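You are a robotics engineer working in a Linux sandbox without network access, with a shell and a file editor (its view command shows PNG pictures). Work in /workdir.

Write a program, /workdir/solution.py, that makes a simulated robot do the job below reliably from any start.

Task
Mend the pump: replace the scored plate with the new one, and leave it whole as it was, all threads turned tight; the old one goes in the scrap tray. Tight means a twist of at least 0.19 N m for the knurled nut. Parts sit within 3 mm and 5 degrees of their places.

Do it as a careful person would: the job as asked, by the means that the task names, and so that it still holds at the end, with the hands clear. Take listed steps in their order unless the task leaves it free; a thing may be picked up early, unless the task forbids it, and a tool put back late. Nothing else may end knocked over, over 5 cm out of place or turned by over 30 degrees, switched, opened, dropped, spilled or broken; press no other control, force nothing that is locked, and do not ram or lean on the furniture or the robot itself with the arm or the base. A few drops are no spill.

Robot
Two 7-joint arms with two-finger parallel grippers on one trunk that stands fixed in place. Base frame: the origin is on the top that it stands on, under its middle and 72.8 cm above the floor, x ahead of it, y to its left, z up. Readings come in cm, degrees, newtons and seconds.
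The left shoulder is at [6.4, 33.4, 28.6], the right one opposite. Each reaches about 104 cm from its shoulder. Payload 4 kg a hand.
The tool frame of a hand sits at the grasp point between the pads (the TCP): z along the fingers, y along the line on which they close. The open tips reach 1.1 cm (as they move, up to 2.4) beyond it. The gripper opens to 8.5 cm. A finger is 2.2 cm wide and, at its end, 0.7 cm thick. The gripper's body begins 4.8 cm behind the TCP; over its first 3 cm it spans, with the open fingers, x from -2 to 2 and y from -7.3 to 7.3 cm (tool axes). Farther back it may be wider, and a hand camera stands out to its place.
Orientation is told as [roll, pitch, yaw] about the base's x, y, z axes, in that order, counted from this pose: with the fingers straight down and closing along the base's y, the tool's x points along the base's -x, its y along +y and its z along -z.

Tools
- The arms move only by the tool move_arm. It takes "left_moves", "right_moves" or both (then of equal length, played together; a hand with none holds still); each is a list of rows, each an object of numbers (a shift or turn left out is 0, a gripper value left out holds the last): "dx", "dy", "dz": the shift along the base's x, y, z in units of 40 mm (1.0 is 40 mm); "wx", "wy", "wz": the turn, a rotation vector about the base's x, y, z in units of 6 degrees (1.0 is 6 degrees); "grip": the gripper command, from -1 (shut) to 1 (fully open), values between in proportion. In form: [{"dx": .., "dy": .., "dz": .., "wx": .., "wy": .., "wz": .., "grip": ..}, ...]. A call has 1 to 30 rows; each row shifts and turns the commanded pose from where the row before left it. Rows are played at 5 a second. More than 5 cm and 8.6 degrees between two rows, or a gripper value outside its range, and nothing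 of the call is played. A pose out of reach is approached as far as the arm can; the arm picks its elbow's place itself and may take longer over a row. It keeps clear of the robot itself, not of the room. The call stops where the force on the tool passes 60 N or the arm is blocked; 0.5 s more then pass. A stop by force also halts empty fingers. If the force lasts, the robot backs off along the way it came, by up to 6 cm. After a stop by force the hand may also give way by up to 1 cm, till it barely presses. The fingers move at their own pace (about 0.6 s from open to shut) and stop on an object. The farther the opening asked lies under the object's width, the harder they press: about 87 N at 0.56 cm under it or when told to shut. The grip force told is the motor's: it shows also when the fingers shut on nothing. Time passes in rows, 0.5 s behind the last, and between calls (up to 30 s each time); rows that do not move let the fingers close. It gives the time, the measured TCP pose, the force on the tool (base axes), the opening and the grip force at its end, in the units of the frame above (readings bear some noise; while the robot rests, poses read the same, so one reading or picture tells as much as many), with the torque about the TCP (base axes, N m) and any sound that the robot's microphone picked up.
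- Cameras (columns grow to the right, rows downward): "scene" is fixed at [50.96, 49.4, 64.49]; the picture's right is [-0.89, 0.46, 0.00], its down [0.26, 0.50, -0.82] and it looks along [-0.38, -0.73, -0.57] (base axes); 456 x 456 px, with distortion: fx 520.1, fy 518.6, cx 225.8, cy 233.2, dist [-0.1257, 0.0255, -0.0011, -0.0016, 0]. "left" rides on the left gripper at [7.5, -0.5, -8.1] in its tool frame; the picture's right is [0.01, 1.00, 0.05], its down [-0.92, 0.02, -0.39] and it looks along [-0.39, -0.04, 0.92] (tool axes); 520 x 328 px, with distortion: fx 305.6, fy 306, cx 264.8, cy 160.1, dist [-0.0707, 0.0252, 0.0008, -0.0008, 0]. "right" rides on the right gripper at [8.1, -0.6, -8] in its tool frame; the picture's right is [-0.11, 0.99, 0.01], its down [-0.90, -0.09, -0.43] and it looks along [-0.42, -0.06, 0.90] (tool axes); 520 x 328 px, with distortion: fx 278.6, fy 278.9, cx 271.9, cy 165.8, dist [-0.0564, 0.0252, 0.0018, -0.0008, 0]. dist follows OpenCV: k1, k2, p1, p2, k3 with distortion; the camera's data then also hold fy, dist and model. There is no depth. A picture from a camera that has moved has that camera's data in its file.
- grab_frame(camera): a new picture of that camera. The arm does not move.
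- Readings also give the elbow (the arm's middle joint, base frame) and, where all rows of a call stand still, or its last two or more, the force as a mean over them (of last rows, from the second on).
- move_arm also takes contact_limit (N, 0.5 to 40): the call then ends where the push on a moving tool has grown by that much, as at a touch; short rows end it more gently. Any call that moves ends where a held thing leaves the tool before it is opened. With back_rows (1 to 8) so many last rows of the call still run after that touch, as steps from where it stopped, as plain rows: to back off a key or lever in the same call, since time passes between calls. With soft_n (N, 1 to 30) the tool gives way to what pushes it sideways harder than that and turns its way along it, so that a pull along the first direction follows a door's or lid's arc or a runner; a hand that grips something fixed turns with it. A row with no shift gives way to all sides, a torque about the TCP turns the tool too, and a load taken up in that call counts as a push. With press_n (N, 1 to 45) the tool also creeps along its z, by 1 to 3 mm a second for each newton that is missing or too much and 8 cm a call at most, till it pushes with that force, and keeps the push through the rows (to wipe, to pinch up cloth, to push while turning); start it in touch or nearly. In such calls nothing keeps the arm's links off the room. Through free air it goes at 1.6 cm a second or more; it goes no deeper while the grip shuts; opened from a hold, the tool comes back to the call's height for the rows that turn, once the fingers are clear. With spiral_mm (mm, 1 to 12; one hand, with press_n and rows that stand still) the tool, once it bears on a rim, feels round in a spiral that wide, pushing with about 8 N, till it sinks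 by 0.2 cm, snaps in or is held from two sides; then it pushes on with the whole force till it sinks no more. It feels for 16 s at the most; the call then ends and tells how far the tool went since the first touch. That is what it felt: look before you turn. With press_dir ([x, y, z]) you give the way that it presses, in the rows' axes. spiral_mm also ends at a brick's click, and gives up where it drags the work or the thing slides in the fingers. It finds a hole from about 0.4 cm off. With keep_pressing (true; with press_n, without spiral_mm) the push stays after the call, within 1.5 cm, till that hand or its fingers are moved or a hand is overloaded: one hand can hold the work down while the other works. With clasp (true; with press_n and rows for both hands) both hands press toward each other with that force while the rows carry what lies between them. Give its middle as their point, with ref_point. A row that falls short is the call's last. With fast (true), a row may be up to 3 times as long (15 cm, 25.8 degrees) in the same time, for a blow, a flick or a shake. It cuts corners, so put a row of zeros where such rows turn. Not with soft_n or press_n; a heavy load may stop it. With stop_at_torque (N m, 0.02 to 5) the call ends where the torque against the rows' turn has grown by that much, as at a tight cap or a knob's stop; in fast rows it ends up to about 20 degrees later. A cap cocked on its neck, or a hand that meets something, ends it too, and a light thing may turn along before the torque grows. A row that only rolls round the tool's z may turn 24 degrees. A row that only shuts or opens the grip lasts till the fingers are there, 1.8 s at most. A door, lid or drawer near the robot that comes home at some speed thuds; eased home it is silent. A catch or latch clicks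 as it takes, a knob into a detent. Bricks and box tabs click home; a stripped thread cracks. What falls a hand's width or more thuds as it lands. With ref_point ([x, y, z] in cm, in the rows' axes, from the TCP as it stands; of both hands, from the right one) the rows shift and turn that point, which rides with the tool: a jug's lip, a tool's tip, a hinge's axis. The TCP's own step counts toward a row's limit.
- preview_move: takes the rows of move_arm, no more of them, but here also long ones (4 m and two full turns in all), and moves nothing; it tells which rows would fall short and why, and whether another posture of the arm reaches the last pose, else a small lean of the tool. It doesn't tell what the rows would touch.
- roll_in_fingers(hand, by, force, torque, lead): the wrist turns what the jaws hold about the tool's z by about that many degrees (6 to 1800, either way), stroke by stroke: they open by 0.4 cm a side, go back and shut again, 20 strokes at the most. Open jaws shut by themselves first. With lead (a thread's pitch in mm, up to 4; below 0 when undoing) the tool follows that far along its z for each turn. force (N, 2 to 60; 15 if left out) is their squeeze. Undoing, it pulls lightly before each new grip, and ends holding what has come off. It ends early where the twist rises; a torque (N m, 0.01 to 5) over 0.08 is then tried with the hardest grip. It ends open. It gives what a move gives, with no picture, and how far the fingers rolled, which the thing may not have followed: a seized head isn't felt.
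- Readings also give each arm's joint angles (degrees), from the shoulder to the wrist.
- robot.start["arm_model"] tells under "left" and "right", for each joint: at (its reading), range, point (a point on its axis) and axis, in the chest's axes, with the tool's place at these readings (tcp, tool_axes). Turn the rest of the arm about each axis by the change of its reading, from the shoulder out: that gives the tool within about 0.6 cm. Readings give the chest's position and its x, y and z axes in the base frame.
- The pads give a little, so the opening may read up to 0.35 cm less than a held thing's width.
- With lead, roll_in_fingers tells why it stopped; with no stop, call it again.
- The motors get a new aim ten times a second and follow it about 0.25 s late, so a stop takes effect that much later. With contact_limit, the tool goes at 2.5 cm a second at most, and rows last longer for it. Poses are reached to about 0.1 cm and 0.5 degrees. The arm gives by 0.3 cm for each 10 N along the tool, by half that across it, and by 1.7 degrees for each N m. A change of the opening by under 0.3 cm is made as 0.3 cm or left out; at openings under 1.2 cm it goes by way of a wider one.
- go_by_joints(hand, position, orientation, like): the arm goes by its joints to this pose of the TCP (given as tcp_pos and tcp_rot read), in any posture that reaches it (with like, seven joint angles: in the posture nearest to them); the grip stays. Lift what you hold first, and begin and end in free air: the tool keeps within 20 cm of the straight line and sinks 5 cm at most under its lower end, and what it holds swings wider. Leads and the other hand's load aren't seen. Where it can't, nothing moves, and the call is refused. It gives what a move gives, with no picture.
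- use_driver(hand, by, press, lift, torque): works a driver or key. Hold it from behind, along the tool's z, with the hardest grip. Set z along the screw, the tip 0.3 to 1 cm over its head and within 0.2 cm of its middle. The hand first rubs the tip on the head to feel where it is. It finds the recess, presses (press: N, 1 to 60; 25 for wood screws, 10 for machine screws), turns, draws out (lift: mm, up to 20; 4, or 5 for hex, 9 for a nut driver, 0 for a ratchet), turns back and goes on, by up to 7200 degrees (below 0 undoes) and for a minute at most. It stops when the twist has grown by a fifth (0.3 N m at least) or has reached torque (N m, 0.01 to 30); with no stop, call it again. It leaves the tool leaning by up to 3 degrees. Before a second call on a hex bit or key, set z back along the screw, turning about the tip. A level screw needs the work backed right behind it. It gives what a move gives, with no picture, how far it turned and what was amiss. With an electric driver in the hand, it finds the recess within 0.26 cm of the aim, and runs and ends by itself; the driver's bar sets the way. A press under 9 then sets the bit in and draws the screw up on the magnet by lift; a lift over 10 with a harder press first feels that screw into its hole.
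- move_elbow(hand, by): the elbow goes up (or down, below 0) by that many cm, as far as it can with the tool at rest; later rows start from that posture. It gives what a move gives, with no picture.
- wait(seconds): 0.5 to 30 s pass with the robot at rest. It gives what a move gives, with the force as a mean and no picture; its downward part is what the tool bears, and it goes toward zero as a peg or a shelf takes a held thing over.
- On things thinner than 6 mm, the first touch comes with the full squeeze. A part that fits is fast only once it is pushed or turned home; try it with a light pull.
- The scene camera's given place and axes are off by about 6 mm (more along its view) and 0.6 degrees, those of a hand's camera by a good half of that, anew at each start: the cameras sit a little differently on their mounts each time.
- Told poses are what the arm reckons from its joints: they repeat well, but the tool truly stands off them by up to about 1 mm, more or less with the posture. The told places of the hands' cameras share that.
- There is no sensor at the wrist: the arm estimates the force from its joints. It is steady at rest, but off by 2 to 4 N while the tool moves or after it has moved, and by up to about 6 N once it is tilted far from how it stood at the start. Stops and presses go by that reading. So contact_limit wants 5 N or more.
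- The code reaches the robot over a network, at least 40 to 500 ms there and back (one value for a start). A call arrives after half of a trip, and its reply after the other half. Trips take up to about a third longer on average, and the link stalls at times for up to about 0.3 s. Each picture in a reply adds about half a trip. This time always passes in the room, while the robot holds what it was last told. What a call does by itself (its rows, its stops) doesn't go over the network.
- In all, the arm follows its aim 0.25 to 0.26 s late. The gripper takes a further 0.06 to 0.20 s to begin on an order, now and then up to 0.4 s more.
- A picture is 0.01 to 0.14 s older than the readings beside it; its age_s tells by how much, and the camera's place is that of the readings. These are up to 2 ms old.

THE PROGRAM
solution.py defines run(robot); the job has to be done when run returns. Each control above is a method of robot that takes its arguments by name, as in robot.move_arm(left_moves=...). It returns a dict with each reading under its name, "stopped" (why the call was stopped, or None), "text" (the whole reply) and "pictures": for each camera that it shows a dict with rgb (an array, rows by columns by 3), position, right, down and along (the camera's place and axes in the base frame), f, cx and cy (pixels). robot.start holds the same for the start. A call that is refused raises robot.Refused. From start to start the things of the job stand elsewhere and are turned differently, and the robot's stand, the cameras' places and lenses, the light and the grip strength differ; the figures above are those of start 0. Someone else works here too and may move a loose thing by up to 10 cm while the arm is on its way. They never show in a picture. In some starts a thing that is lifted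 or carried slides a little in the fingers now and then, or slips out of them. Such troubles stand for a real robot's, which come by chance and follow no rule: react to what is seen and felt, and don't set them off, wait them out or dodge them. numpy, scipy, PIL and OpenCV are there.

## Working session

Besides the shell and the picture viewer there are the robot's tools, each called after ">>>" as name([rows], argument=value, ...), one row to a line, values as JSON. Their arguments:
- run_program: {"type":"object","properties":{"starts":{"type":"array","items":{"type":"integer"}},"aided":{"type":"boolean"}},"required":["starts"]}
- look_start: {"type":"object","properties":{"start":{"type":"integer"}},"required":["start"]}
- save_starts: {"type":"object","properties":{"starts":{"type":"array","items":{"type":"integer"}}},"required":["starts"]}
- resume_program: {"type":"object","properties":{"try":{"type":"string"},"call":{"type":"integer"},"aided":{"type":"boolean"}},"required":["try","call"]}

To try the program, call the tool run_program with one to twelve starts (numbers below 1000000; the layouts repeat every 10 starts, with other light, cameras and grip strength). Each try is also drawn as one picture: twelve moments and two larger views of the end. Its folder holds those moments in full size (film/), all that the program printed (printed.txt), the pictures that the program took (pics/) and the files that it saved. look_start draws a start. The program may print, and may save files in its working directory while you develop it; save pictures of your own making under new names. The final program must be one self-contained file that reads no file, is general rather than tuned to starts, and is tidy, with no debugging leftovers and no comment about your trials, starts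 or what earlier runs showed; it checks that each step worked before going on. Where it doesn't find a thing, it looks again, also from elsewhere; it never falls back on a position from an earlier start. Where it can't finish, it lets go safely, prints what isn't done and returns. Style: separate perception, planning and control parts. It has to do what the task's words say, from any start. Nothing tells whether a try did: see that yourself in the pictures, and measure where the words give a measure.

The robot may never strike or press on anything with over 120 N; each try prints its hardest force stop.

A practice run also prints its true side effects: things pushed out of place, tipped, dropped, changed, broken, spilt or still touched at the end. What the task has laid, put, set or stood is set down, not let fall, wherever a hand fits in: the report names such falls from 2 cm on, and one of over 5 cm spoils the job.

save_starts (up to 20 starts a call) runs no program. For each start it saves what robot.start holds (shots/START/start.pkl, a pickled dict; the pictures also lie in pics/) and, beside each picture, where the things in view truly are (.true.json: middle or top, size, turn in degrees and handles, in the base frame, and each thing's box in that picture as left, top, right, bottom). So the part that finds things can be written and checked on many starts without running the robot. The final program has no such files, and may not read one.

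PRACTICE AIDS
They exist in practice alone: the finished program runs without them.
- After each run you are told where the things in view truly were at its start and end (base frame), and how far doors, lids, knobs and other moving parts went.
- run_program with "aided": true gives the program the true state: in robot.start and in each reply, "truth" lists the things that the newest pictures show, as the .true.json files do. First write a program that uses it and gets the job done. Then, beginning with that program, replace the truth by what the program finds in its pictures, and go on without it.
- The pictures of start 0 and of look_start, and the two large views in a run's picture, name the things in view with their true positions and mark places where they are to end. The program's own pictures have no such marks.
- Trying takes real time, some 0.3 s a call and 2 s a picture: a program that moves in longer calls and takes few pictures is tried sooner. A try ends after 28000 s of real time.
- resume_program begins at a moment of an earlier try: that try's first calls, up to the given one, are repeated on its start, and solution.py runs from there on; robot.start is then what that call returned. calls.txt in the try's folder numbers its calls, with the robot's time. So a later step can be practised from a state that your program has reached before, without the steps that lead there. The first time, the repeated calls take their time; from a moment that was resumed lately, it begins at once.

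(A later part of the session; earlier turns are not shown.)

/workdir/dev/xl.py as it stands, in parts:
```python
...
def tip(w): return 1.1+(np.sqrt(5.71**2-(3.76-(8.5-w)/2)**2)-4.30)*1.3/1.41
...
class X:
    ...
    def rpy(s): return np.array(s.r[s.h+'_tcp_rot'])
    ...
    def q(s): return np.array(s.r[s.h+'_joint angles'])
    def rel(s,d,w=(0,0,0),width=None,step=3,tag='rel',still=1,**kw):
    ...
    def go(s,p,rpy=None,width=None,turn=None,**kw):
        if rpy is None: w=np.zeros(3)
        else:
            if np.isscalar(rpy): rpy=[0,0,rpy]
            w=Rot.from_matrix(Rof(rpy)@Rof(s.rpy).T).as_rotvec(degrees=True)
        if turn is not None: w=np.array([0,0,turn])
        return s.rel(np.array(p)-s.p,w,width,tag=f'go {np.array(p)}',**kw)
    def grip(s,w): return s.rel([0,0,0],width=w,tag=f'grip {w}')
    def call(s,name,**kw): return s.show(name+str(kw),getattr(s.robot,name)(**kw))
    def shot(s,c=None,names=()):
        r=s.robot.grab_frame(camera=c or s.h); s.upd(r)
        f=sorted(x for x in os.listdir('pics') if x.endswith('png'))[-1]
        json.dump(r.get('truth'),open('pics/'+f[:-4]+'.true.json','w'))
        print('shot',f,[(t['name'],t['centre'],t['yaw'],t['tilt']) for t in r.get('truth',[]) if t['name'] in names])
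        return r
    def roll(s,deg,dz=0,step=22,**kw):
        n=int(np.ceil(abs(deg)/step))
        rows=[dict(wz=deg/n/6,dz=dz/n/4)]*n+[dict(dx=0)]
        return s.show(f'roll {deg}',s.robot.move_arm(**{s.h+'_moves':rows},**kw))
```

```bash
cd /workdir; cat solution.py; cat dev/mont.py; cat dev/ortho0.py; ls runs/006_start0/pics | head -150 | tr '\n' ' '
```

```text
import sys; sys.path.insert(0,'/workdir/dev')
from xl import *
def run(robot):
    sys.stdout=open('log.txt','w',buffering=1); t0=time.time()
    x=X(robot,'left')
    x.go([28,-8,25],turn=94); x.shot(); x.shot('scene'); x.go([20,-14,25],94); x.shot()
    TZ=x.truth['pump base']['foot_top_z'][0]
    first={k:np.array(v['centre']) for k,v in x.truth.items()}
    def rel(name,tag):
        x.shot(); t=x.truth[name]; R=Rof(x.rpy)
        print('REL',name,tag,x.r['time'],R.T@(np.array(t['centre'])-x.p),'yaw',round(t['yaw']-x.rpy[2]),'tilt',t['tilt'],'w',x.r['left_grip_width'],x.r['left_gripper_force'],t['centre'])
    for name,w,spots,dz in (('shaft coupling',2.6,[(27,-4),(27,8)],1.0),('new plate',4.8,[(27,-3),(29,-2)],0.1)):
        for k in range(4):
            t=x.truth[name]; c=t['centre']; yaw=94 if w<3 else (t['yaw']%180)
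            x.go([*x.p[:2],15],yaw); x.go([c[0],c[1],15],yaw,width=w+1.6); x.shot(); t=x.truth[name]
            if np.linalg.norm(np.array(c)-t['centre'])>0.3: print('MOVED',name,x.r['time'],c,t)
            c=t['centre']; yaw=94 if w<3 else (t['yaw']%180); x.go([c[0],c[1],15],yaw)
            if t['tilt']>20 or c[2]<-3: print('TIPPED',t); break
            z=t['centre'][2]-t['size'][2]/2+dz+tip(w)
            x.go([c[0],c[1],z],yaw); x.grip(w-(0.35 if k%2 else 0.7)); rel(name,'grip')
            x.go([c[0],c[1],15],yaw,step=1.5); rel(name,'lift')
            s=spots[k%2]; x.go([*s,15],94,step=1); rel(name,'carry')
            x.go([*s,TZ+dz+tip(w)+1.5],94); rel(name,'low'); x.rel([0,0,-2],contact_limit=6,step=0.3); x.grip(w+1.6); x.rel([0,0,6]); x.shot()
    x.go([28,-8,25],94); x.shot(); x.shot('scene')
    for k,v in first.items():
        if np.linalg.norm(v-x.truth[k]['centre'])>0.3 and k in('scrap tray','plate rest','pump leaflet','pump base'): print('MOVED',k,v,x.truth[k])
    print('real',time.time()-t0)
#!/usr/bin/env python3
"""mont.py out cols scale files..."""
import sys,cv2,numpy as np,os
out=sys.argv[1]; cols=int(sys.argv[2]); sc=float(sys.argv[3]); fs=sys.argv[4:]
ims=[]
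for f in fs:
    im=cv2.imread(f); im=cv2.resize(im,None,fx=sc,fy=sc,interpolation=cv2.INTER_CUBIC if sc>1 else cv2.INTER_AREA)
    p=f.split('/'); cv2.putText(im,(p[-3][-8:]+' ' if len(p)>2 else '')+p[-1][:-4],(3,14),0,0.5,(0,255,255),1); ims.append(im)
H=max(i.shape[0] for i in ims); W=max(i.shape[1] for i in ims)
rows=(len(ims)+cols-1)//cols; M=np.zeros((rows*H,cols*W,3),np.uint8)
for k,im in enumerate(ims):
    r,c=divmod(k,cols); M[r*H:r*H+im.shape[0],c*W:c*W+im.shape[1]]=im
cv2.imwrite(out,M)
import cv2,numpy as np,json,glob,warnings
warnings.simplefilter('ignore')
TZ={10:-.8,1:-.8,2:-.6,13:-.3,4:-.5,15:-.4,6:0,7:-.2,8:-.6,9:-.9}
out=[]
for s in TZ:
    xs=np.arange(-45,90,0.4); ys=np.arange(-95,95,0.4)
    X,Y=np.meshgrid(xs,ys[::-1]); P=np.stack([X,Y,X*0+TZ[s]],-1); L=[]
    for f in sorted(glob.glob(f'runs/008_start{s}/pics/*.png')):
        c=json.load(open(f[:-4]+'.json')); im=cv2.imread(f).astype(np.float32)
        im=im/np.median(im.reshape(-1,3),0)*120
        Q=(P-c['position'])@np.array([c['right'],c['down'],c['along']]).T
        x=Q[...,0]/Q[...,2]; y=Q[...,1]/Q[...,2]; r2=x*x+y*y; d=c['dist']; k=1+d[0]*r2+d[1]*r2*r2
        u=(x*k*c['f']+c['cx']).astype(np.float32); v=(y*k*c['fy']+c['cy']).astype(np.float32)
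        o=cv2.remap(im,u,v,cv2.INTER_LINEAR,borderValue=(np.nan,)*3); o[Q[...,2]<1]=np.nan
        if 'scene' not in f: o[(y>0.1)&(abs(x)>0.22)]=np.nan
        L.append(o)
    m=np.nan_to_num(np.nanmedian(L,0)).clip(0,255).astype(np.uint8)
    for by,col in ((33,(255,255,0)),(-33,(255,0,255))):
        for r in (24,72): cv2.circle(m,(int(51/.4),int((95-by)/.4)),int(r/.4),col,1)
    cv2.putText(m,str(s),(5,25),0,1,(0,255,255),2); out.append(m)
cv2.imwrite('dev/a.png',np.vstack([np.hstack(out[:5]),np.hstack(out[5:])]))
155_left.json 155_left.png 155_left.true.json 157_left.json 157_left.png 157_left.true.json 162_left.json 162_left.png 162_left.true.json 164_left.json 164_left.png 164_left.true.json 166_left.json 166_left.png 166_left.true.json 170_left.json 170_left.png 170_left.true.json 172_left.json 172_left.png 172_left.true.json 219_left.json 219_left.png 219_left.true.json 222_left.json 222_left.png 222_left.true.json 228_left.json 228_left.png 228_left.true.json 230_left.json 230_left.png 230_left.true.json 232_left.json 232_left.png 232_left.true.json 235_left.json 235_left.png 235_left.true.json 237_left.json 237_left.png 237_left.true.json 239_left.json 239_left.png 239_left.true.json 241_left.json 241_left.png 241_left.true.json 245_left.json 245_left.png 245_left.true.json 247_left.json 247_left.png 247_left.true.json 252_left.json 252_left.png 252_left.true.json 254_left.json 254_left.png 254_left.true.json 256_left.json 256_left.png 256_left.true.json 259_left.json 259_left.png 259_left.true.json 261_left.json 261_left.png 261_left.true.json 264_left.json 264_left.png 264_left.true.json 266_left.json 266_left.png 266_left.true.json 269_left.json 269_left.png 269_left.true.json 271_left.json 271_left.png 271_left.true.json 276_left.json 276_left.png 276_left.true.json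 278_left.json 278_left.png 278_left.true.json 281_left.json 281_left.png 281_left.true.json 285_left.json 285_left.png 285_left.true.json 287_left.json 287_left.png 287_left.true.json 289_left.json 289_left.png 289_left.true.json 291_left.json 291_left.png 291_left.true.json 294_left.json 294_left.png 294_left.true.json 296_left.json 296_left.png 296_left.true.json 302_left.json 302_left.png 302_left.true.json 304_left.json 304_left.png 304_left.true.json 306_left.json 306_left.png 306_left.true.json 309_left.json 309_left.png 309_left.true.json 311_left.json 311_left.png 311_left.true.json 313_left.json 313_left.png 313_left.true.json 315_left.json 315_left.png 315_left.true.json 318_left.json 318_left.png 318_left.true.json 321_left.json 321_left.png 321_left.true.json 327_left.json 327_left.png 327_left.true.json 329_left.json 329_left.png 329_left.true.json 331_left.json 331_left.png 331_left.true.json 334_left.json 334_left.png 334_left.true.json 336_left.json 336_left.png 336_left.true.json 
```

```bash
cd /workdir; python3 dev/mont.py dev/a.png 3 1.25 start0/pics/000_scene.png start0/pics/000_left.png start0/pics/000_right.png; cat runs/006_start0/pics/155_left.true.json | python3 -c "
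import json,sys
for t in json.load(sys.stdin): print(t)"; ls runs/006_start0; head -c 1500 runs/006_start0/pics/155_left.json
```

```text
{'name': 'new plate', 'centre': [12.1, 4.6, 1.0], 'size': [14.7, 4.9, 0.7], 'yaw': 94.0, 'tilt': 0, 'foot_top_z': [0.7, 1.4]}
{'name': 'gear case', 'centre': [20.1, -22.8, 4.2], 'size': [14.7, 5.2, 1.6], 'yaw': 94.0, 'tilt': 0, 'foot_top_z': [3.4, 5.0]}
{'name': 'drive gear', 'centre': [20.2, -24.3, 6.3], 'size': [3.5, 3.4, 5.8], 'yaw': 94.0, 'tilt': 0, 'foot_top_z': [3.4, 9.2]}
{'name': 'idler gear', 'centre': [20.0, -21.4, 5.1], 'size': [3.5, 3.4, 3.3], 'yaw': 112.0, 'tilt': 0, 'foot_top_z': [3.4, 6.7]}
{'name': 'seal plate', 'centre': [20.1, -22.9, 5.3], 'size': [14.7, 5.5, 0.6], 'yaw': 94.0, 'tilt': 0, 'foot_top_z': [5.0, 5.6]}
{'name': 'pump cover', 'centre': [20.1, -22.9, 6.2], 'size': [14.7, 5.8, 1.2], 'yaw': 94.0, 'tilt': 0, 'foot_top_z': [5.6, 6.8]}
{'name': 'shaft coupling', 'centre': [28.0, -8.1, 0.8], 'size': [2.6, 2.6, 3.3], 'yaw': 94.0, 'tilt': 0, 'foot_top_z': [-0.8, 2.4]}
{'name': 'knurled nut', 'centre': [19.7, -16.9, 10.7], 'size': [2.8, 2.8, 1.6], 'yaw': 35.0, 'tilt': 1, 'foot_top_z': [9.9, 11.5]}
{'name': 'scored plate', 'centre': [20.1, -22.9, 3.1], 'size': [14.7, 4.9, 0.7], 'yaw': 94.0, 'tilt': 0, 'foot_top_z': [2.7, 3.4]}
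{'name': 'pump base', 'centre': [20.1, -22.9, 3.7], 'size': [18.9, 9.9, 9.0], 'yaw': 94.0, 'tilt': 0, 'foot_top_z': [-0.8, 8.2]}
{'name': 'plate rest', 'centre': [10.6, 7.6, -0.1], 'size': [10.4, 5.6, 1.5], 'yaw': 117.0, 'tilt': 0, 'foot_top_z': [-0.9, 0.7]}
{'name': 'pump leaflet', 'centre': [-17.8, -22.9, 12.5], 'size': [42.4, 19.4, 26.8], 'yaw': 88.0, 'tilt': 0, 'foot_top_z': [-0.8, 25.9]}
calls.txt
film
film.png
pics
printed.txt
solution.py
{"position": [20.63, -24.41, 21.12], "right": [-0.9956, -0.0744, -0.0568], "down": [-0.0909, 0.9136, 0.3963], "along": [0.0224, 0.3997, -0.9163], "f": 305.6, "cx": 264.8, "cy": 160.1, "fy": 306.0, "dist": [-0.0707, 0.0252, 0.0008, -0.0008, 0], "model": "radial", "age_s": 0.037}
```

View /workdir/dev/a.png

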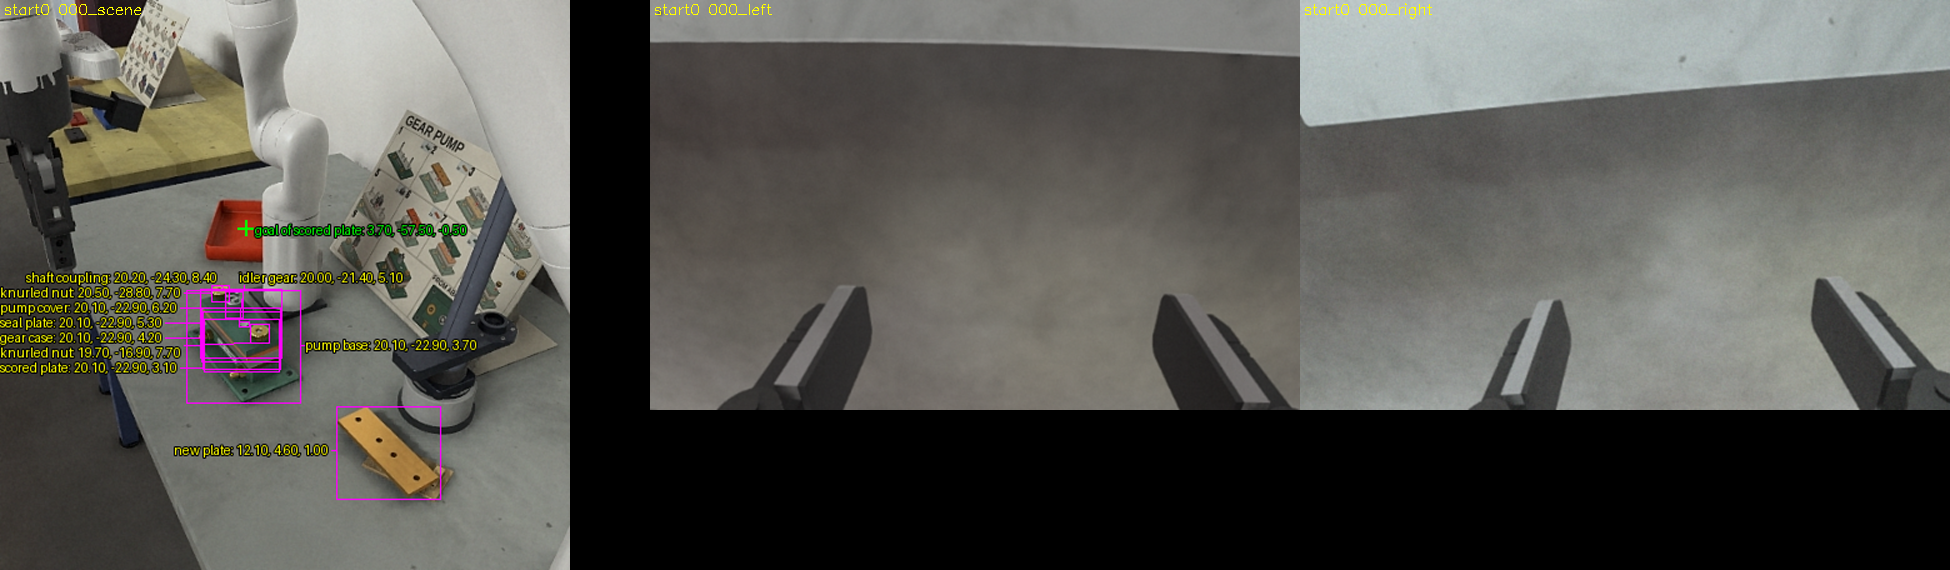

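```bash
cd /workdir; P=runs/006_start0/pics; python3 dev/mont.py dev/a.png 4 0.95 $(ls $P/*.png | sed -n '1p;4p;8p;13p;14p;15p;16p;18p;20p;21p;22p;23p;26p;27p;28p;29p'); python3 dev/mont.py dev/b.png 4 0.95 $(ls $P/*.png | sed -n '30p;32p;33p;34p;35p;36p;37p;39p;40p;41p;42p;43p;44p;46p;47p;49p')
```

```text
(no output)
```

View /workdir/dev/a.png

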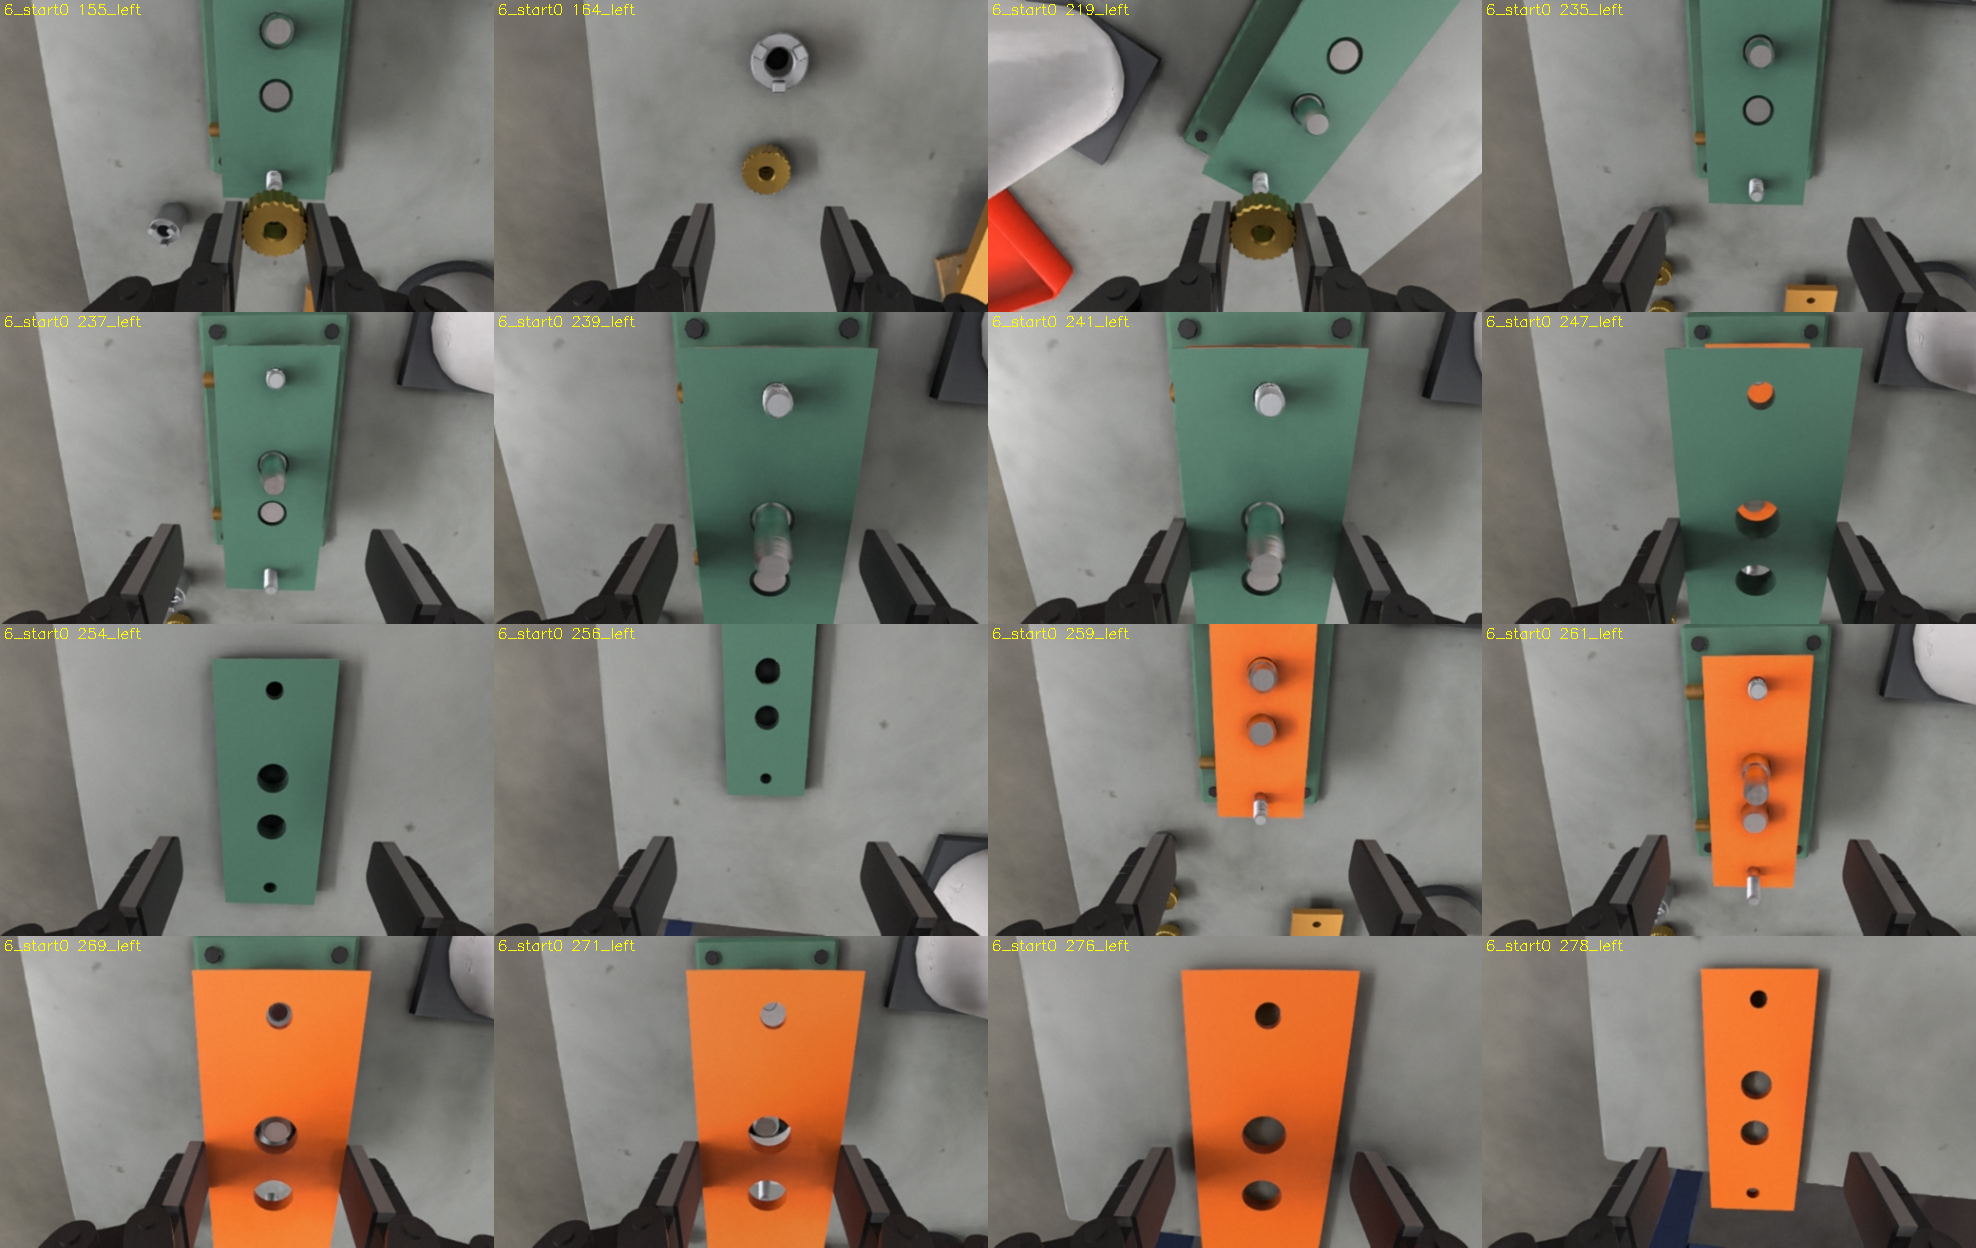

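View /workdir/dev/b.png

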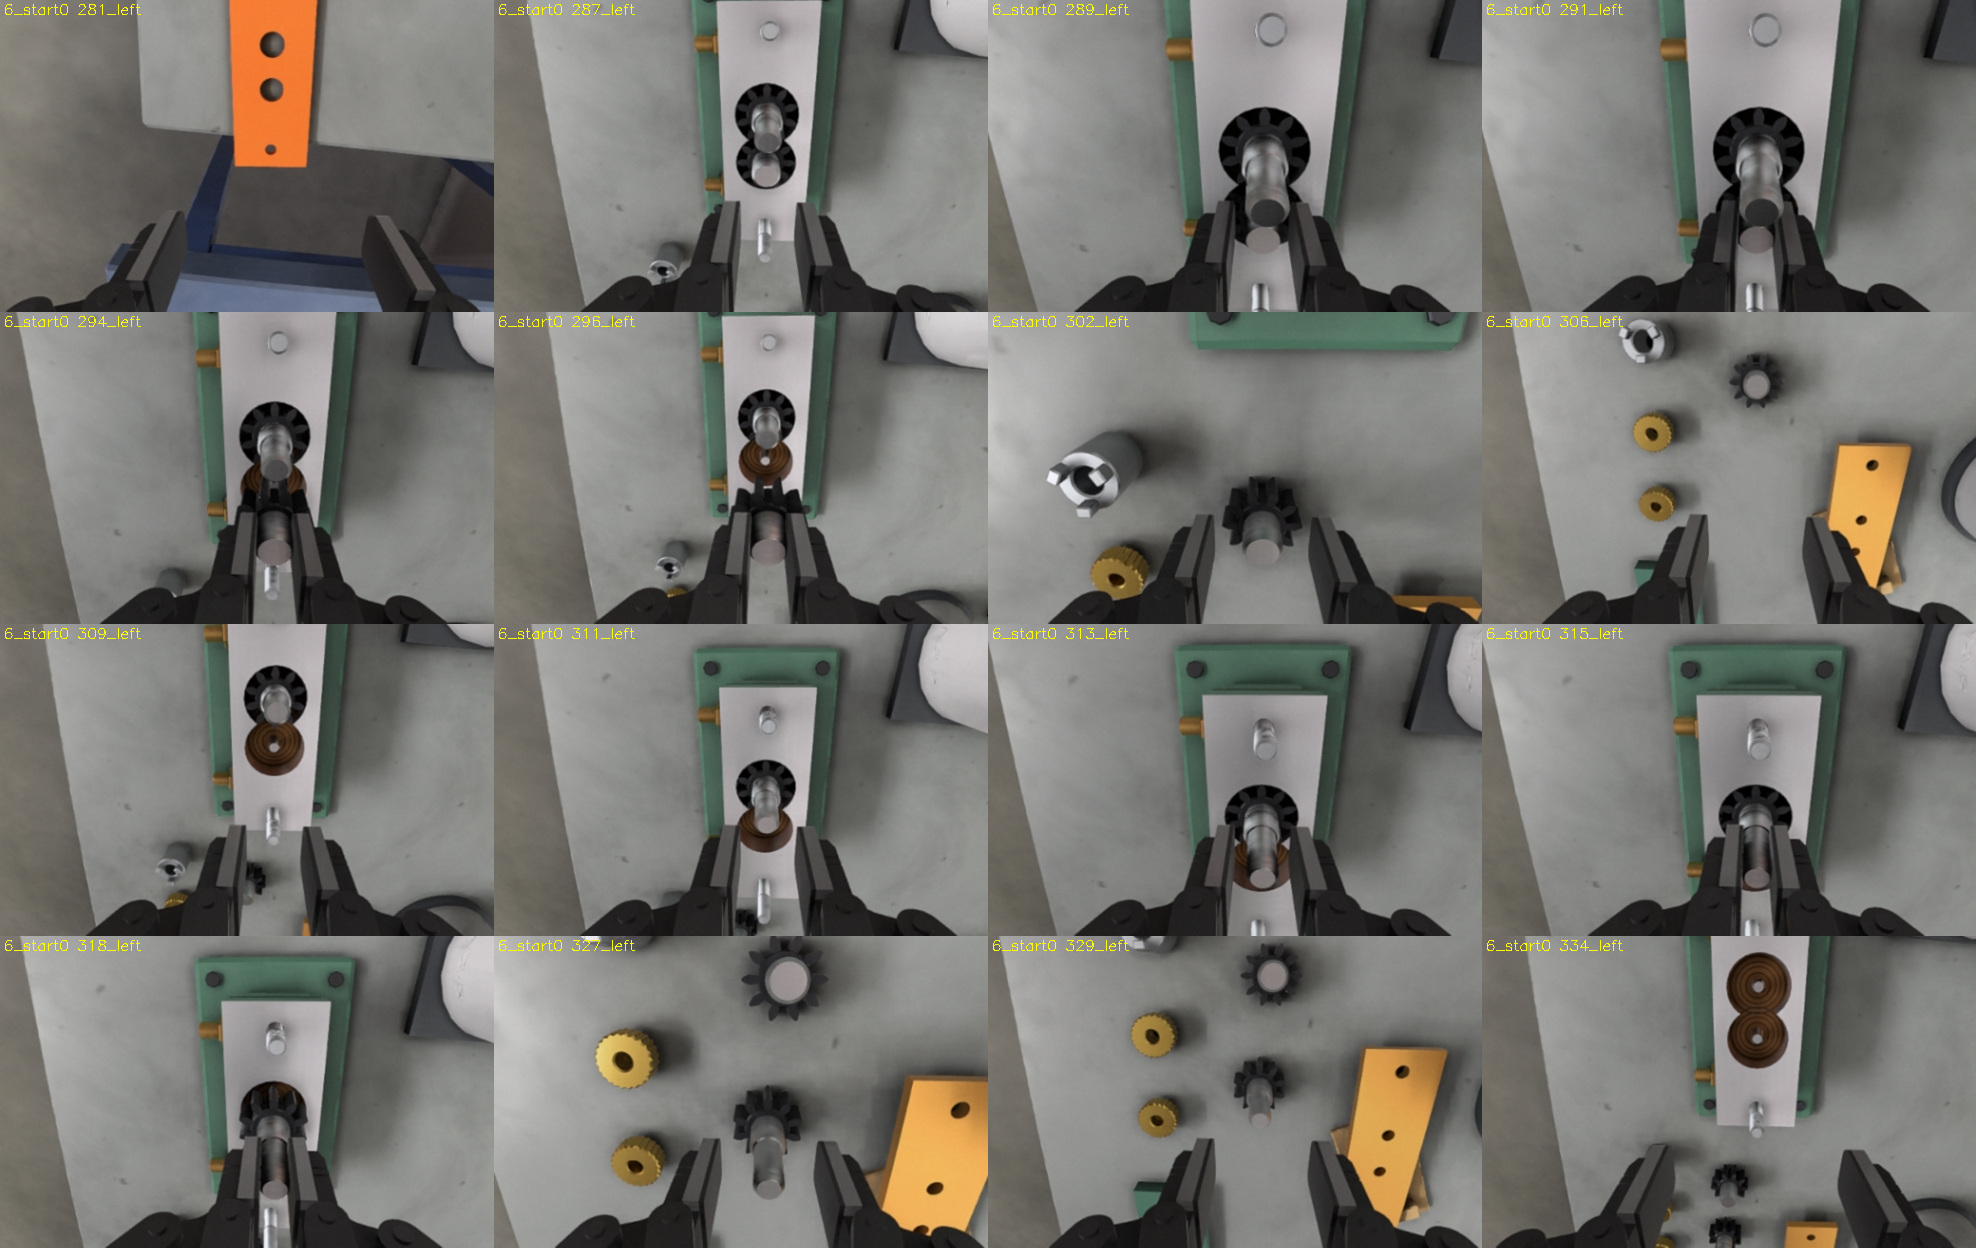

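```bash
cd /workdir; cat runs/005_start0/solution.py; tail -c 2500 runs/005_start0/printed.txt; grep -n "roll\|nut" runs/004_start0/printed.txt | cut -c1-330 | head -12
```

```text
import sys; sys.path.insert(0,'/workdir/dev')
from xl import *
def run(robot):
    x=X(robot,'left')
    x.roll(-90)
    for k in range(16):
        x.grip(2.45)
        try: x.roll(180,dz=0.075)
        except robot.Refused as e:
            print('refused',e); x.roll(180,dz=0.075,fast=True)
        x.rel([0,0,0.25],still=2); f=x.r['left_ft_force'][2]
        x.shot(names=['knurled nut'])
        if f>-4: break
        x.rel([0,0,-0.25]); x.grip(3.8); x.roll(-180)
    x.rel([0,0,2],contact_limit=8,step=0.2); x.shot(names=['knurled nut'])
17, 0.11, -0.05] w 2.76 24.9  
195.5 grip 3.8 [19.66, -16.89, 10.55] [-0.7, -0.3, -176.1] F [0.2, -0.2, 0.0] M [0.11, -0.03, -0.05] w 3.84 0.3  
198.4 roll -180 [19.71, -16.9, 10.5] [-0.7, -0.4, 3.7] F [0.7, 0.3, -1.2] M [-0.01, 0.06, -0.03] w 3.84 0.0  
200.1 grip 2.45 [19.71, -16.87, 10.51] [-0.7, -0.4, 3.8] F [0.7, 0.4, -1.2] M [-0.04, 0.05, -0.01] w 2.76 31.6  
203.0 roll 180 [19.53, -16.92, 10.6] [-0.1, -0.5, -176.1] F [-1.3, 0.4, -1.6] M [-0.07, -0.11, -0.01] w 2.76 31.3  
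204.3 rel [19.53, -16.92, 10.6] [-0.2, -0.5, -176.1] F [-1.5, -1.5, -7.6] M [-0.09, -0.11, 0.0] w 2.76 31.0  
shot 133_left.png [('knurled nut', [20.5, -28.8, 7.7], 158.0, 0), ('knurled nut', [19.6, -16.9, 8.3], 125.0, 0)]
205.6 rel [19.54, -16.92, 10.6] [-0.2, -0.5, -176.2] F [-2.2, 0.2, -1.6] M [0.0, -0.11, 0.0] w 2.76 30.9  
207.0 grip 3.8 [19.69, -16.88, 10.57] [-0.6, -0.2, -176.2] F [0.1, 1.3, -1.2] M [-0.11, -0.23, -0.02] w 3.84 0.1  
209.9 roll -180 [19.71, -16.9, 10.61] [-0.6, -0.5, 4.1] F [-0.7, -0.3, -1.8] M [0.11, -0.18, 0.05] w 3.84 0.0  
211.2 grip 2.45 [19.69, -16.9, 10.66] [-0.5, -0.5, 3.7] F [1.1, -0.1, -2.0] M [0.1, 0.06, 0.08] w 2.71 25.2  
214.2 roll 180 [19.57, -16.93, 10.73] [-0.1, -0.5, -176.0] F [-2.2, 0.7, -1.3] M [-0.15, 0.03, -0.05] w 2.71 25.0  
215.5 rel [19.57, -16.93, 10.73] [-0.2, -0.4, -176.1] F [-2.0, -0.9, -5.2] M [-0.14, 0.04, -0.06] w 2.71 24.8  
shot 141_left.png [('knurled nut', [20.5, -28.8, 7.7], 158.0, 0), ('knurled nut', [19.6, -16.9, 8.4], -55.0, 0)]
216.8 rel [19.57, -16.93, 10.73] [-0.2, -0.4, -176.1] F [-2.6, 0.3, -1.5] M [-0.07, 0.02, -0.06] w 2.71 24.8  
218.1 grip 3.8 [19.7, -16.91, 10.72] [-0.4, -0.4, -176.1] F [0.3, 0.0, 0.3] M [-0.01, -0.08, -0.12] w 3.84 0.4  
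221.1 roll -180 [19.68, -16.87, 10.73] [-0.4, -0.1, 3.8] F [1.2, 0.7, -1.2] M [-0.04, 0.06, 0.04] w 3.84 0.1  
222.5 grip 2.45 [19.66, -16.89, 10.73] [-0.4, -0.1, 3.9] F [0.9, 0.7, -0.5] M [-0.04, 0.05, 0.03] w 2.71 30.8  
226.2 roll 180 [19.63, -16.93, 10.81] [-0.4, -0.4, -176.1] F [-1.7, -1.2, 0.1] M [-0.04, 0.01, -0.15] w 2.71 30.9  
227.5 rel [19.67, -16.91, 11.1] [-0.4, -0.5, -176.2] F [-2.3, -1.7, -3.2] M [0.0, 0.02, -0.17] w 2.71 31.2  
shot 149_left.png [('knurled nut', [20.5, -28.8, 7.7], 158.0, 0), ('knurled nut', [19.7, -16.9, 8.8], 125.0, 1)]
231.5 rel [19.65, -16.9, 13.02] [-0.5, -0.3, -176.1] F [0.2, -1.4, -2.7] M [0.24, -0.13, 0.03] w 2.71 30.5  
shot 151_left.png [('knurled nut', [20.5, -28.8, 7.7], 158.0, 0), ('knurled nut', [19.7, -16.9, 10.7], 125.0, 1)]
49:107.6 roll_in_fingers{'hand': 'left', 'by': -360, 'lead': -2, 'torque': 1.0} [19.67, -16.91, 9.83] [-0.5, -0.3, 93.9] F [-0.5, 0.7, -0.1] M [0.02, -0.1, -0.03] w 4.04 0.1  {'left_mean force': [-0.64, 0.63, 0.02], 'right_mean force': [-0.43, 0.11, 0.26], 'fingers rolled': -360.0, 'strokes': 4}
50:shot 062_left.png [('knurled nut', [20.5, -28.8, 7.7], 158.0, 0), ('knurled nut', [19.7, -16.9, 7.8], -59.0, 0)]
72:fingers rolled: -360.0
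```

```bash
cd /workdir; for s in 20 30 40 50 60 70 80 90 100 110 120 130; do grep -n -B2 "left the tool" runs/009_start$s/log.txt | cut -c1-210 | sed "s/^/$s /"; done
```

```text
30 138-shot 134_left.png []
30 139-REL new plate grip 136.7 [-0.1  -0.02  1.87] yaw 0 tilt 0 w 4.87 42.0 [29.0, -2.0, -0.5]
30 140:138.4 go [29. -2. 15.] [29.0, -2.08, 8.53] [-0.1, 0.2, 94.0] F [1.0, 0.4, 0.0] M [-0.11, 0.13, -0.05] w 4.15 0.1 stopped in row 6 (left hand): the held thing left the tool; the commanded pose is now the  
50 138-shot 137_left.png []
50 139-REL new plate grip 150.9 [ 4.68 -0.67  2.33] yaw 1 tilt 0 w 4.07 5.4 [30.2, -6.8, -0.5]
50 140:152.4 go [29.1 -2.  15. ] [29.06, -1.86, 4.66] [0.1, 0.0, 93.8] F [0.1, 0.3, -0.7] M [0.02, -0.01, 0.03] w 3.84 0.1 stopped in row 3 (left hand): the held thing left the tool; the commanded pose is now the 
60 54-shot 054_left.png []
60 55-REL shaft coupling grip 53.4 [ 0.03 -0.08  1.79] yaw 0 tilt 0 w 2.57 28.9 [27.2, 7.9, 0.8]
60 56:55.7 go [27.1  7.9 15. ] [27.14, 7.9, 13.58] [-0.3, 0.1, 94.0] F [-1.2, 0.0, -0.5] M [0.04, -0.07, -0.16] w 1.89 0.1 stopped in row 9 (left hand): the held thing left the tool; the commanded pose is now the 
90 75-shot 075_left.png []
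90 76-REL shaft coupling grip 79.1 [-0.06  0.03  1.78] yaw 8 tilt 0 w 2.56 27.7 [26.9, -4.2, 0.8]
90 77:81.0 go [27.  -4.2 15. ] [27.02, -4.23, 9.75] [0.2, 0.0, 94.0] F [0.3, 0.9, -1.3] M [-0.06, 0.05, -0.15] w 2.23 0.0 stopped in row 6 (left hand): the held thing left the tool; the commanded pose is now the  
110 57-shot 059_left.png []
110 58-REL shaft coupling lift 68.4 [0.06 0.03 1.83] yaw -11 tilt 1 w 2.52 32.8 [26.9, 7.8, 13.2]
110 59:70.9 go [27 -4 15] [27.01, 1.68, 14.94] [0.1, -0.2, 93.8] F [-0.1, 1.1, -0.7] M [-0.12, 0.19, 0.16] w 1.93 0.0 stopped in row 7 (left hand): the held thing left the tool; the commanded pose is now the  {'hea
```

```bash
cd /workdir; for s in 20 30 40 50 60 70 80 90 100 110 120 130; do echo -n "$s: "; grep "^REL.* low" runs/009_start$s/log.txt | sed 's/.* w \([0-9.]*\) \([0-9.]*\).*/\1:\2/' | tr '\n' ' '; echo; done; grep -h MOVED runs/009*/log.txt | cut -c1-170
```

```text
20: 2.56:40.5 2.56:17.4 2.56:40.4 2.56:17.6 4.83:46.3 4.88:27.6 4.88:45.6 4.83:27.3 
30: 2.57:25.6 2.57:16.2 2.57:26.2 2.57:16.8 4.84:42.4 4.84:21.5 4.15:0.1 4.87:21.1 
40: 2.56:93.4 2.56:28.3 2.56:93.1 2.56:36.6 4.84:94.5 4.84:56.9 4.84:94.5 4.84:58.0 
50: 2.56:34.5 2.56:16.7 2.56:34.3 2.56:17.0 4.83:43.4 4.87:21.8 4.16:0.2 4.83:22.0 
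60: 2.57:28.8 2.57:18.2 1.89:0.1 4.88:48.5 4.85:24.8 4.11:0.1 4.85:24.1 
70: 2.55:78.5 2.55:29.9 2.55:78.6 2.55:30.1 4.83:80.5 4.83:48.0 4.83:80.2 4.49:0.0 
80: 2.56:49.7 2.56:20.0 2.56:50.3 2.56:20.2 4.84:82.8 4.84:34.1 4.84:83.0 4.88:34.4 
90: 2.56:74.4 2.56:25.7 2.56:72.3 2.23:0.1 4.82:93.8 4.82:56.4 4.9:93.6 4.82:57.5 
100: 2.55:40.5 2.55:16.2 2.55:39.9 2.55:16.5 4.86:54.5 4.83:27.8 4.83:53.8 4.83:27.4 
110: 2.52:31.9 2.52:16.1 1.93:0.1 4.85:50.4 4.88:24.0 4.08:0.1 4.85:22.3 
120: 2.55:56.2 2.55:22.2 2.55:56.9 2.55:22.2 4.88:76.4 4.85:39.5 4.88:76.0 4.88:38.5 
130: 2.57:52.3 2.57:21.0 2.57:51.7 2.57:20.6 4.85:86.6 4.85:35.4 4.85:87.0 4.85:34.9 
```

```bash
cd /workdir; cat > solution.py <<'EOF'
import sys; sys.path.insert(0,'/workdir/dev')
from xl import *
def run(robot):
    sys.stdout=open('log.txt','w',buffering=1); t0=time.time()
    x=X(robot,'left')
    x.go([24,-12,22],turn=94); x.shot()
    nuts=[v for k,v in x.truth.items() if k.startswith('knurled')]
    n=max(nuts,key=lambda t:t['centre'][1]); c=np.array(n['centre']); print(n)
    zb=n['foot_top_z'][0]; z=zb+0.35+tip(2.7)
    x.go([c[0],c[1],15],94,width=3.7); x.roll(x.q[6]-135); print('q7',x.q[6]); yaw=x.rpy[2]
    x.go([c[0],c[1],z],yaw)
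    def nut():
        r=x.shot(); print('NUT',[(t['centre'],t['yaw'],t['tilt']) for t in r['truth'] if t['name']=='knurled nut' and t['centre'][1]>-22])
    for k in range(12):
        x.grip(2.3 if k else 0); x.roll(270,dz=0.094); print('q7',x.q[6])
        if k==0: nut()
        if k>=6:
            x.rel([0,0,0.3],still=2); f=x.r['left_mean force'][2]; nut()
            if f>-4.5: break
            x.rel([0,0,-0.3])
        x.grip(3.6); x.roll(-270)
    x.rel([0,0,2],contact_limit=8,step=0.3); nut()
    x.rel([0,0,-3],contact_limit=6,step=0.15); nut()
    for k in range(12):
        r=x.roll(-270,dz=-0.094,stop_at_torque=0.3)
        if k<2 or r['stopped']: nut()
        if r['stopped']: print(r['text']); break
        x.grip(3.6); x.roll(270); x.grip(2.5)
    x.rel([0,0,0],still=4); x.grip(3.6); x.rel([0,0,0],still=4); x.roll(x.q[6]+100); nut()
    r=x.call('roll_in_fingers',hand='left',by=60,lead=1.25,torque=0.3); print(r['text']); nut()
    x.grip(0)
    for k in range(20):
        x.rel([0,0,0],[0,0,-1.5],still=3)
        if k%4==3: nut()
    x.roll(-90,step=4); nut()
    x.grip(3.7); x.rel([0,0,5]); nut()
    print('real',time.time()-t0)
EOF
```

```text
(no output)
```

>>> run_program(starts=[0,20,30,40], aided=true)

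```text
start 0: the program ran to its end; ended at 240 s after 114 calls; force stops 0; side effects: none; picture: runs/010_start0/film.png
truly, at the start (base frame, cm): new plate middle [12.1, 4.6, 1.0], turned 94.0 degrees; gear case middle [20.1, -22.9, 4.2], turned 94.0 degrees; idler gear middle [20.0, -21.4, 5.1], turned 112.0 degrees; seal plate middle [20.1, -22.9, 5.3], turned 94.0 degrees; pump cover middle [20.1, -22.9, 6.2], turned 94.0 degrees; shaft coupling middle [20.2, -24.3, 8.4], turned 94.0 degrees; knurled nut middle [20.5, -28.8, 7.7], turned 158.0 degrees; knurled nut middle [19.7, -16.9, 7.7], turned -59.0 degrees; scored plate middle [20.1, -22.9, 3.1], turned 94.0 degrees; scrap tray top [3.7, -57.5, -0.5], turned 59.0 degrees; pump base middle [20.1, -22.9, 3.7], turned 94.0 degrees
truly, at the end (base frame, cm): new plate middle [12.1, 4.6, 1.0], turned 94.0 degrees; gear case middle [20.1, -22.8, 4.2], turned 94.0 degrees; drive gear middle [20.2, -24.3, 6.3], turned 94.0 degrees; idler gear middle [20.0, -21.4, 5.1], turned 112.0 degrees; seal plate middle [20.1, -22.8, 5.3], turned 94.0 degrees; pump cover middle [20.1, -22.8, 6.2], turned 94.0 degrees; shaft coupling middle [20.2, -24.3, 8.4], turned 94.0 degrees; knurled nut middle [20.5, -28.8, 7.7], turned 158.0 degrees; knurled nut middle [19.7, -16.9, 8.4], turned 180.0 degrees; scored plate middle [20.1, -22.8, 3.1], turned 94.0 degrees; pump base middle [20.1, -22.8, 3.7], turned 94.0 degrees; plate rest middle [10.6, 7.6, -0.1], turned 117.0 degrees; pump leaflet middle [-17.8, -22.9, 12.5], turned 88.0 degrees

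start 20: the program ran to its end; ended at 316 s after 130 calls; force stops 0; side effects: none; picture: runs/010_start20/film.png
truly, at the start (base frame, cm): new plate middle [12.1, 4.7, 1.0], turned 94.0 degrees; gear case middle [20.1, -22.8, 4.2], turned 94.0 degrees; idler gear middle [20.0, -21.4, 5.1], turned 112.0 degrees; seal plate middle [20.1, -22.8, 5.3], turned 94.0 degrees; pump cover middle [20.1, -22.8, 6.2], turned 94.0 degrees; shaft coupling middle [20.2, -24.3, 8.4], turned 94.0 degrees; knurled nut middle [20.5, -28.8, 7.7], turned 158.0 degrees; knurled nut middle [19.7, -16.9, 7.7], turned -59.0 degrees; scored plate middle [20.1, -22.8, 3.1], turned 94.0 degrees; scrap tray top [3.8, -57.4, -0.5], turned 59.0 degrees
truly, at the end (base frame, cm): new plate middle [12.1, 4.7, 1.0], turned 94.0 degrees; gear case middle [20.1, -22.8, 4.2], turned 94.0 degrees; drive gear middle [20.2, -24.3, 6.3], turned 94.0 degrees; idler gear middle [20.0, -21.3, 5.1], turned 112.0 degrees; seal plate middle [20.1, -22.8, 5.3], turned 94.0 degrees; pump cover middle [20.1, -22.8, 6.2], turned 94.0 degrees; shaft coupling middle [20.2, -24.3, 8.4], turned 94.0 degrees; knurled nut middle [20.5, -28.7, 7.7], turned 158.0 degrees; knurled nut middle [19.6, -16.9, 7.6], turned -132.0 degrees; scored plate middle [20.1, -22.8, 3.1], turned 94.0 degrees; scrap tray top [3.8, -57.4, -0.5], turned 59.0 degrees; pump base middle [20.1, -22.8, 3.7], turned 94.0 degrees; plate rest middle [10.6, 7.6, -0.1], turned 117.0 degrees; pump leaflet middle [-17.8, -22.9, 12.5], turned 88.0 degrees

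start 30: the program ran to its end; ended at 307 s after 134 calls; force stops 0; side effects: none; picture: runs/010_start30/film.png
truly, at the start (base frame, cm): new plate middle [12.1, 4.7, 1.0], turned 94.0 degrees; gear case middle [20.1, -22.8, 4.2], turned 94.0 degrees; seal plate middle [20.1, -22.8, 5.3], turned 94.0 degrees; pump cover middle [20.1, -22.8, 6.2], turned 94.0 degrees; shaft coupling middle [20.2, -24.3, 8.4], turned 94.0 degrees; knurled nut middle [20.5, -28.8, 7.7], turned 158.0 degrees; knurled nut middle [19.7, -16.9, 7.7], turned -59.0 degrees; scored plate middle [20.1, -22.8, 3.1], turned 94.0 degrees; scrap tray top [3.8, -57.4, -0.5], turned 59.0 degrees; pump base middle [20.1, -22.8, 3.7], turned 94.0 degrees
truly, at the end (base frame, cm): new plate middle [12.1, 4.7, 1.0], turned 94.0 degrees; gear case middle [18.0, -22.8, 4.2], turned 68.0 degrees; drive gear middle [17.4, -24.2, 6.3], turned 68.0 degrees; idler gear middle [18.5, -21.4, 5.1], turned 86.0 degrees; seal plate middle [18.0, -22.8, 5.3], turned 68.0 degrees; pump cover middle [18.0, -22.8, 6.2], turned 68.0 degrees; shaft coupling middle [17.5, -24.2, 8.4], turned 68.0 degrees; knurled nut middle [15.8, -28.3, 7.7], turned 132.0 degrees; knurled nut middle [20.2, -17.3, 7.6], turned -162.0 degrees; scored plate middle [18.0, -22.8, 3.1], turned 68.0 degrees; scrap tray top [3.8, -57.4, -0.5], turned 59.0 degrees; pump base middle [18.0, -22.8, 3.7], turned 68.0 degrees; plate rest middle [10.6, 7.6, -0.1], turned 117.0 degrees; pump leaflet middle [-17.8, -22.9, 12.5], turned 88.0 degrees

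start 40: the program ran to its end; ended at 296 s after 130 calls; force stops 0; side effects: gp body was pushed out of place; picture: runs/010_start40/film.png
truly, at the start (base frame, cm): new plate middle [12.1, 4.6, 1.0], turned 94.0 degrees; gear case middle [20.1, -22.9, 4.2], turned 94.0 degrees; seal plate middle [20.1, -22.9, 5.3], turned 94.0 degrees; pump cover middle [20.1, -22.9, 6.2], turned 94.0 degrees; shaft coupling middle [20.2, -24.3, 8.4], turned 94.0 degrees; knurled nut middle [20.5, -28.8, 7.7], turned 158.0 degrees; knurled nut middle [19.7, -16.9, 7.7], turned -59.0 degrees; scored plate middle [20.1, -22.9, 3.1], turned 94.0 degrees; scrap tray top [3.7, -57.5, -0.5], turned 59.0 degrees
truly, at the end (base frame, cm): new plate middle [12.1, 4.6, 1.0], turned 94.0 degrees; gear case middle [14.4, -14.4, 4.2], turned -22.0 degrees; drive gear middle [13.0, -13.8, 6.3], turned -22.0 degrees; idler gear middle [15.7, -15.0, 5.1], turned -4.0 degrees; seal plate middle [14.4, -14.4, 5.3], turned -22.0 degrees; pump cover middle [14.4, -14.4, 6.2], turned -22.0 degrees; shaft coupling middle [13.0, -13.8, 8.4], turned -22.0 degrees; knurled nut middle [8.9, -12.2, 7.7], turned 42.0 degrees; knurled nut middle [19.9, -16.7, 7.6], turned 110.0 degrees; scored plate middle [14.4, -14.4, 3.1], turned -22.0 degrees; scrap tray top [3.7, -57.5, -0.5], turned 59.0 degrees; pump base middle [14.4, -14.4, 3.7], turned -22.0 degrees; plate rest middle [10.6, 7.6, -0.1], turned 117.0 degrees; pump leaflet middle [-17.8, -22.9, 12.5], turned 88.0 degrees
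```

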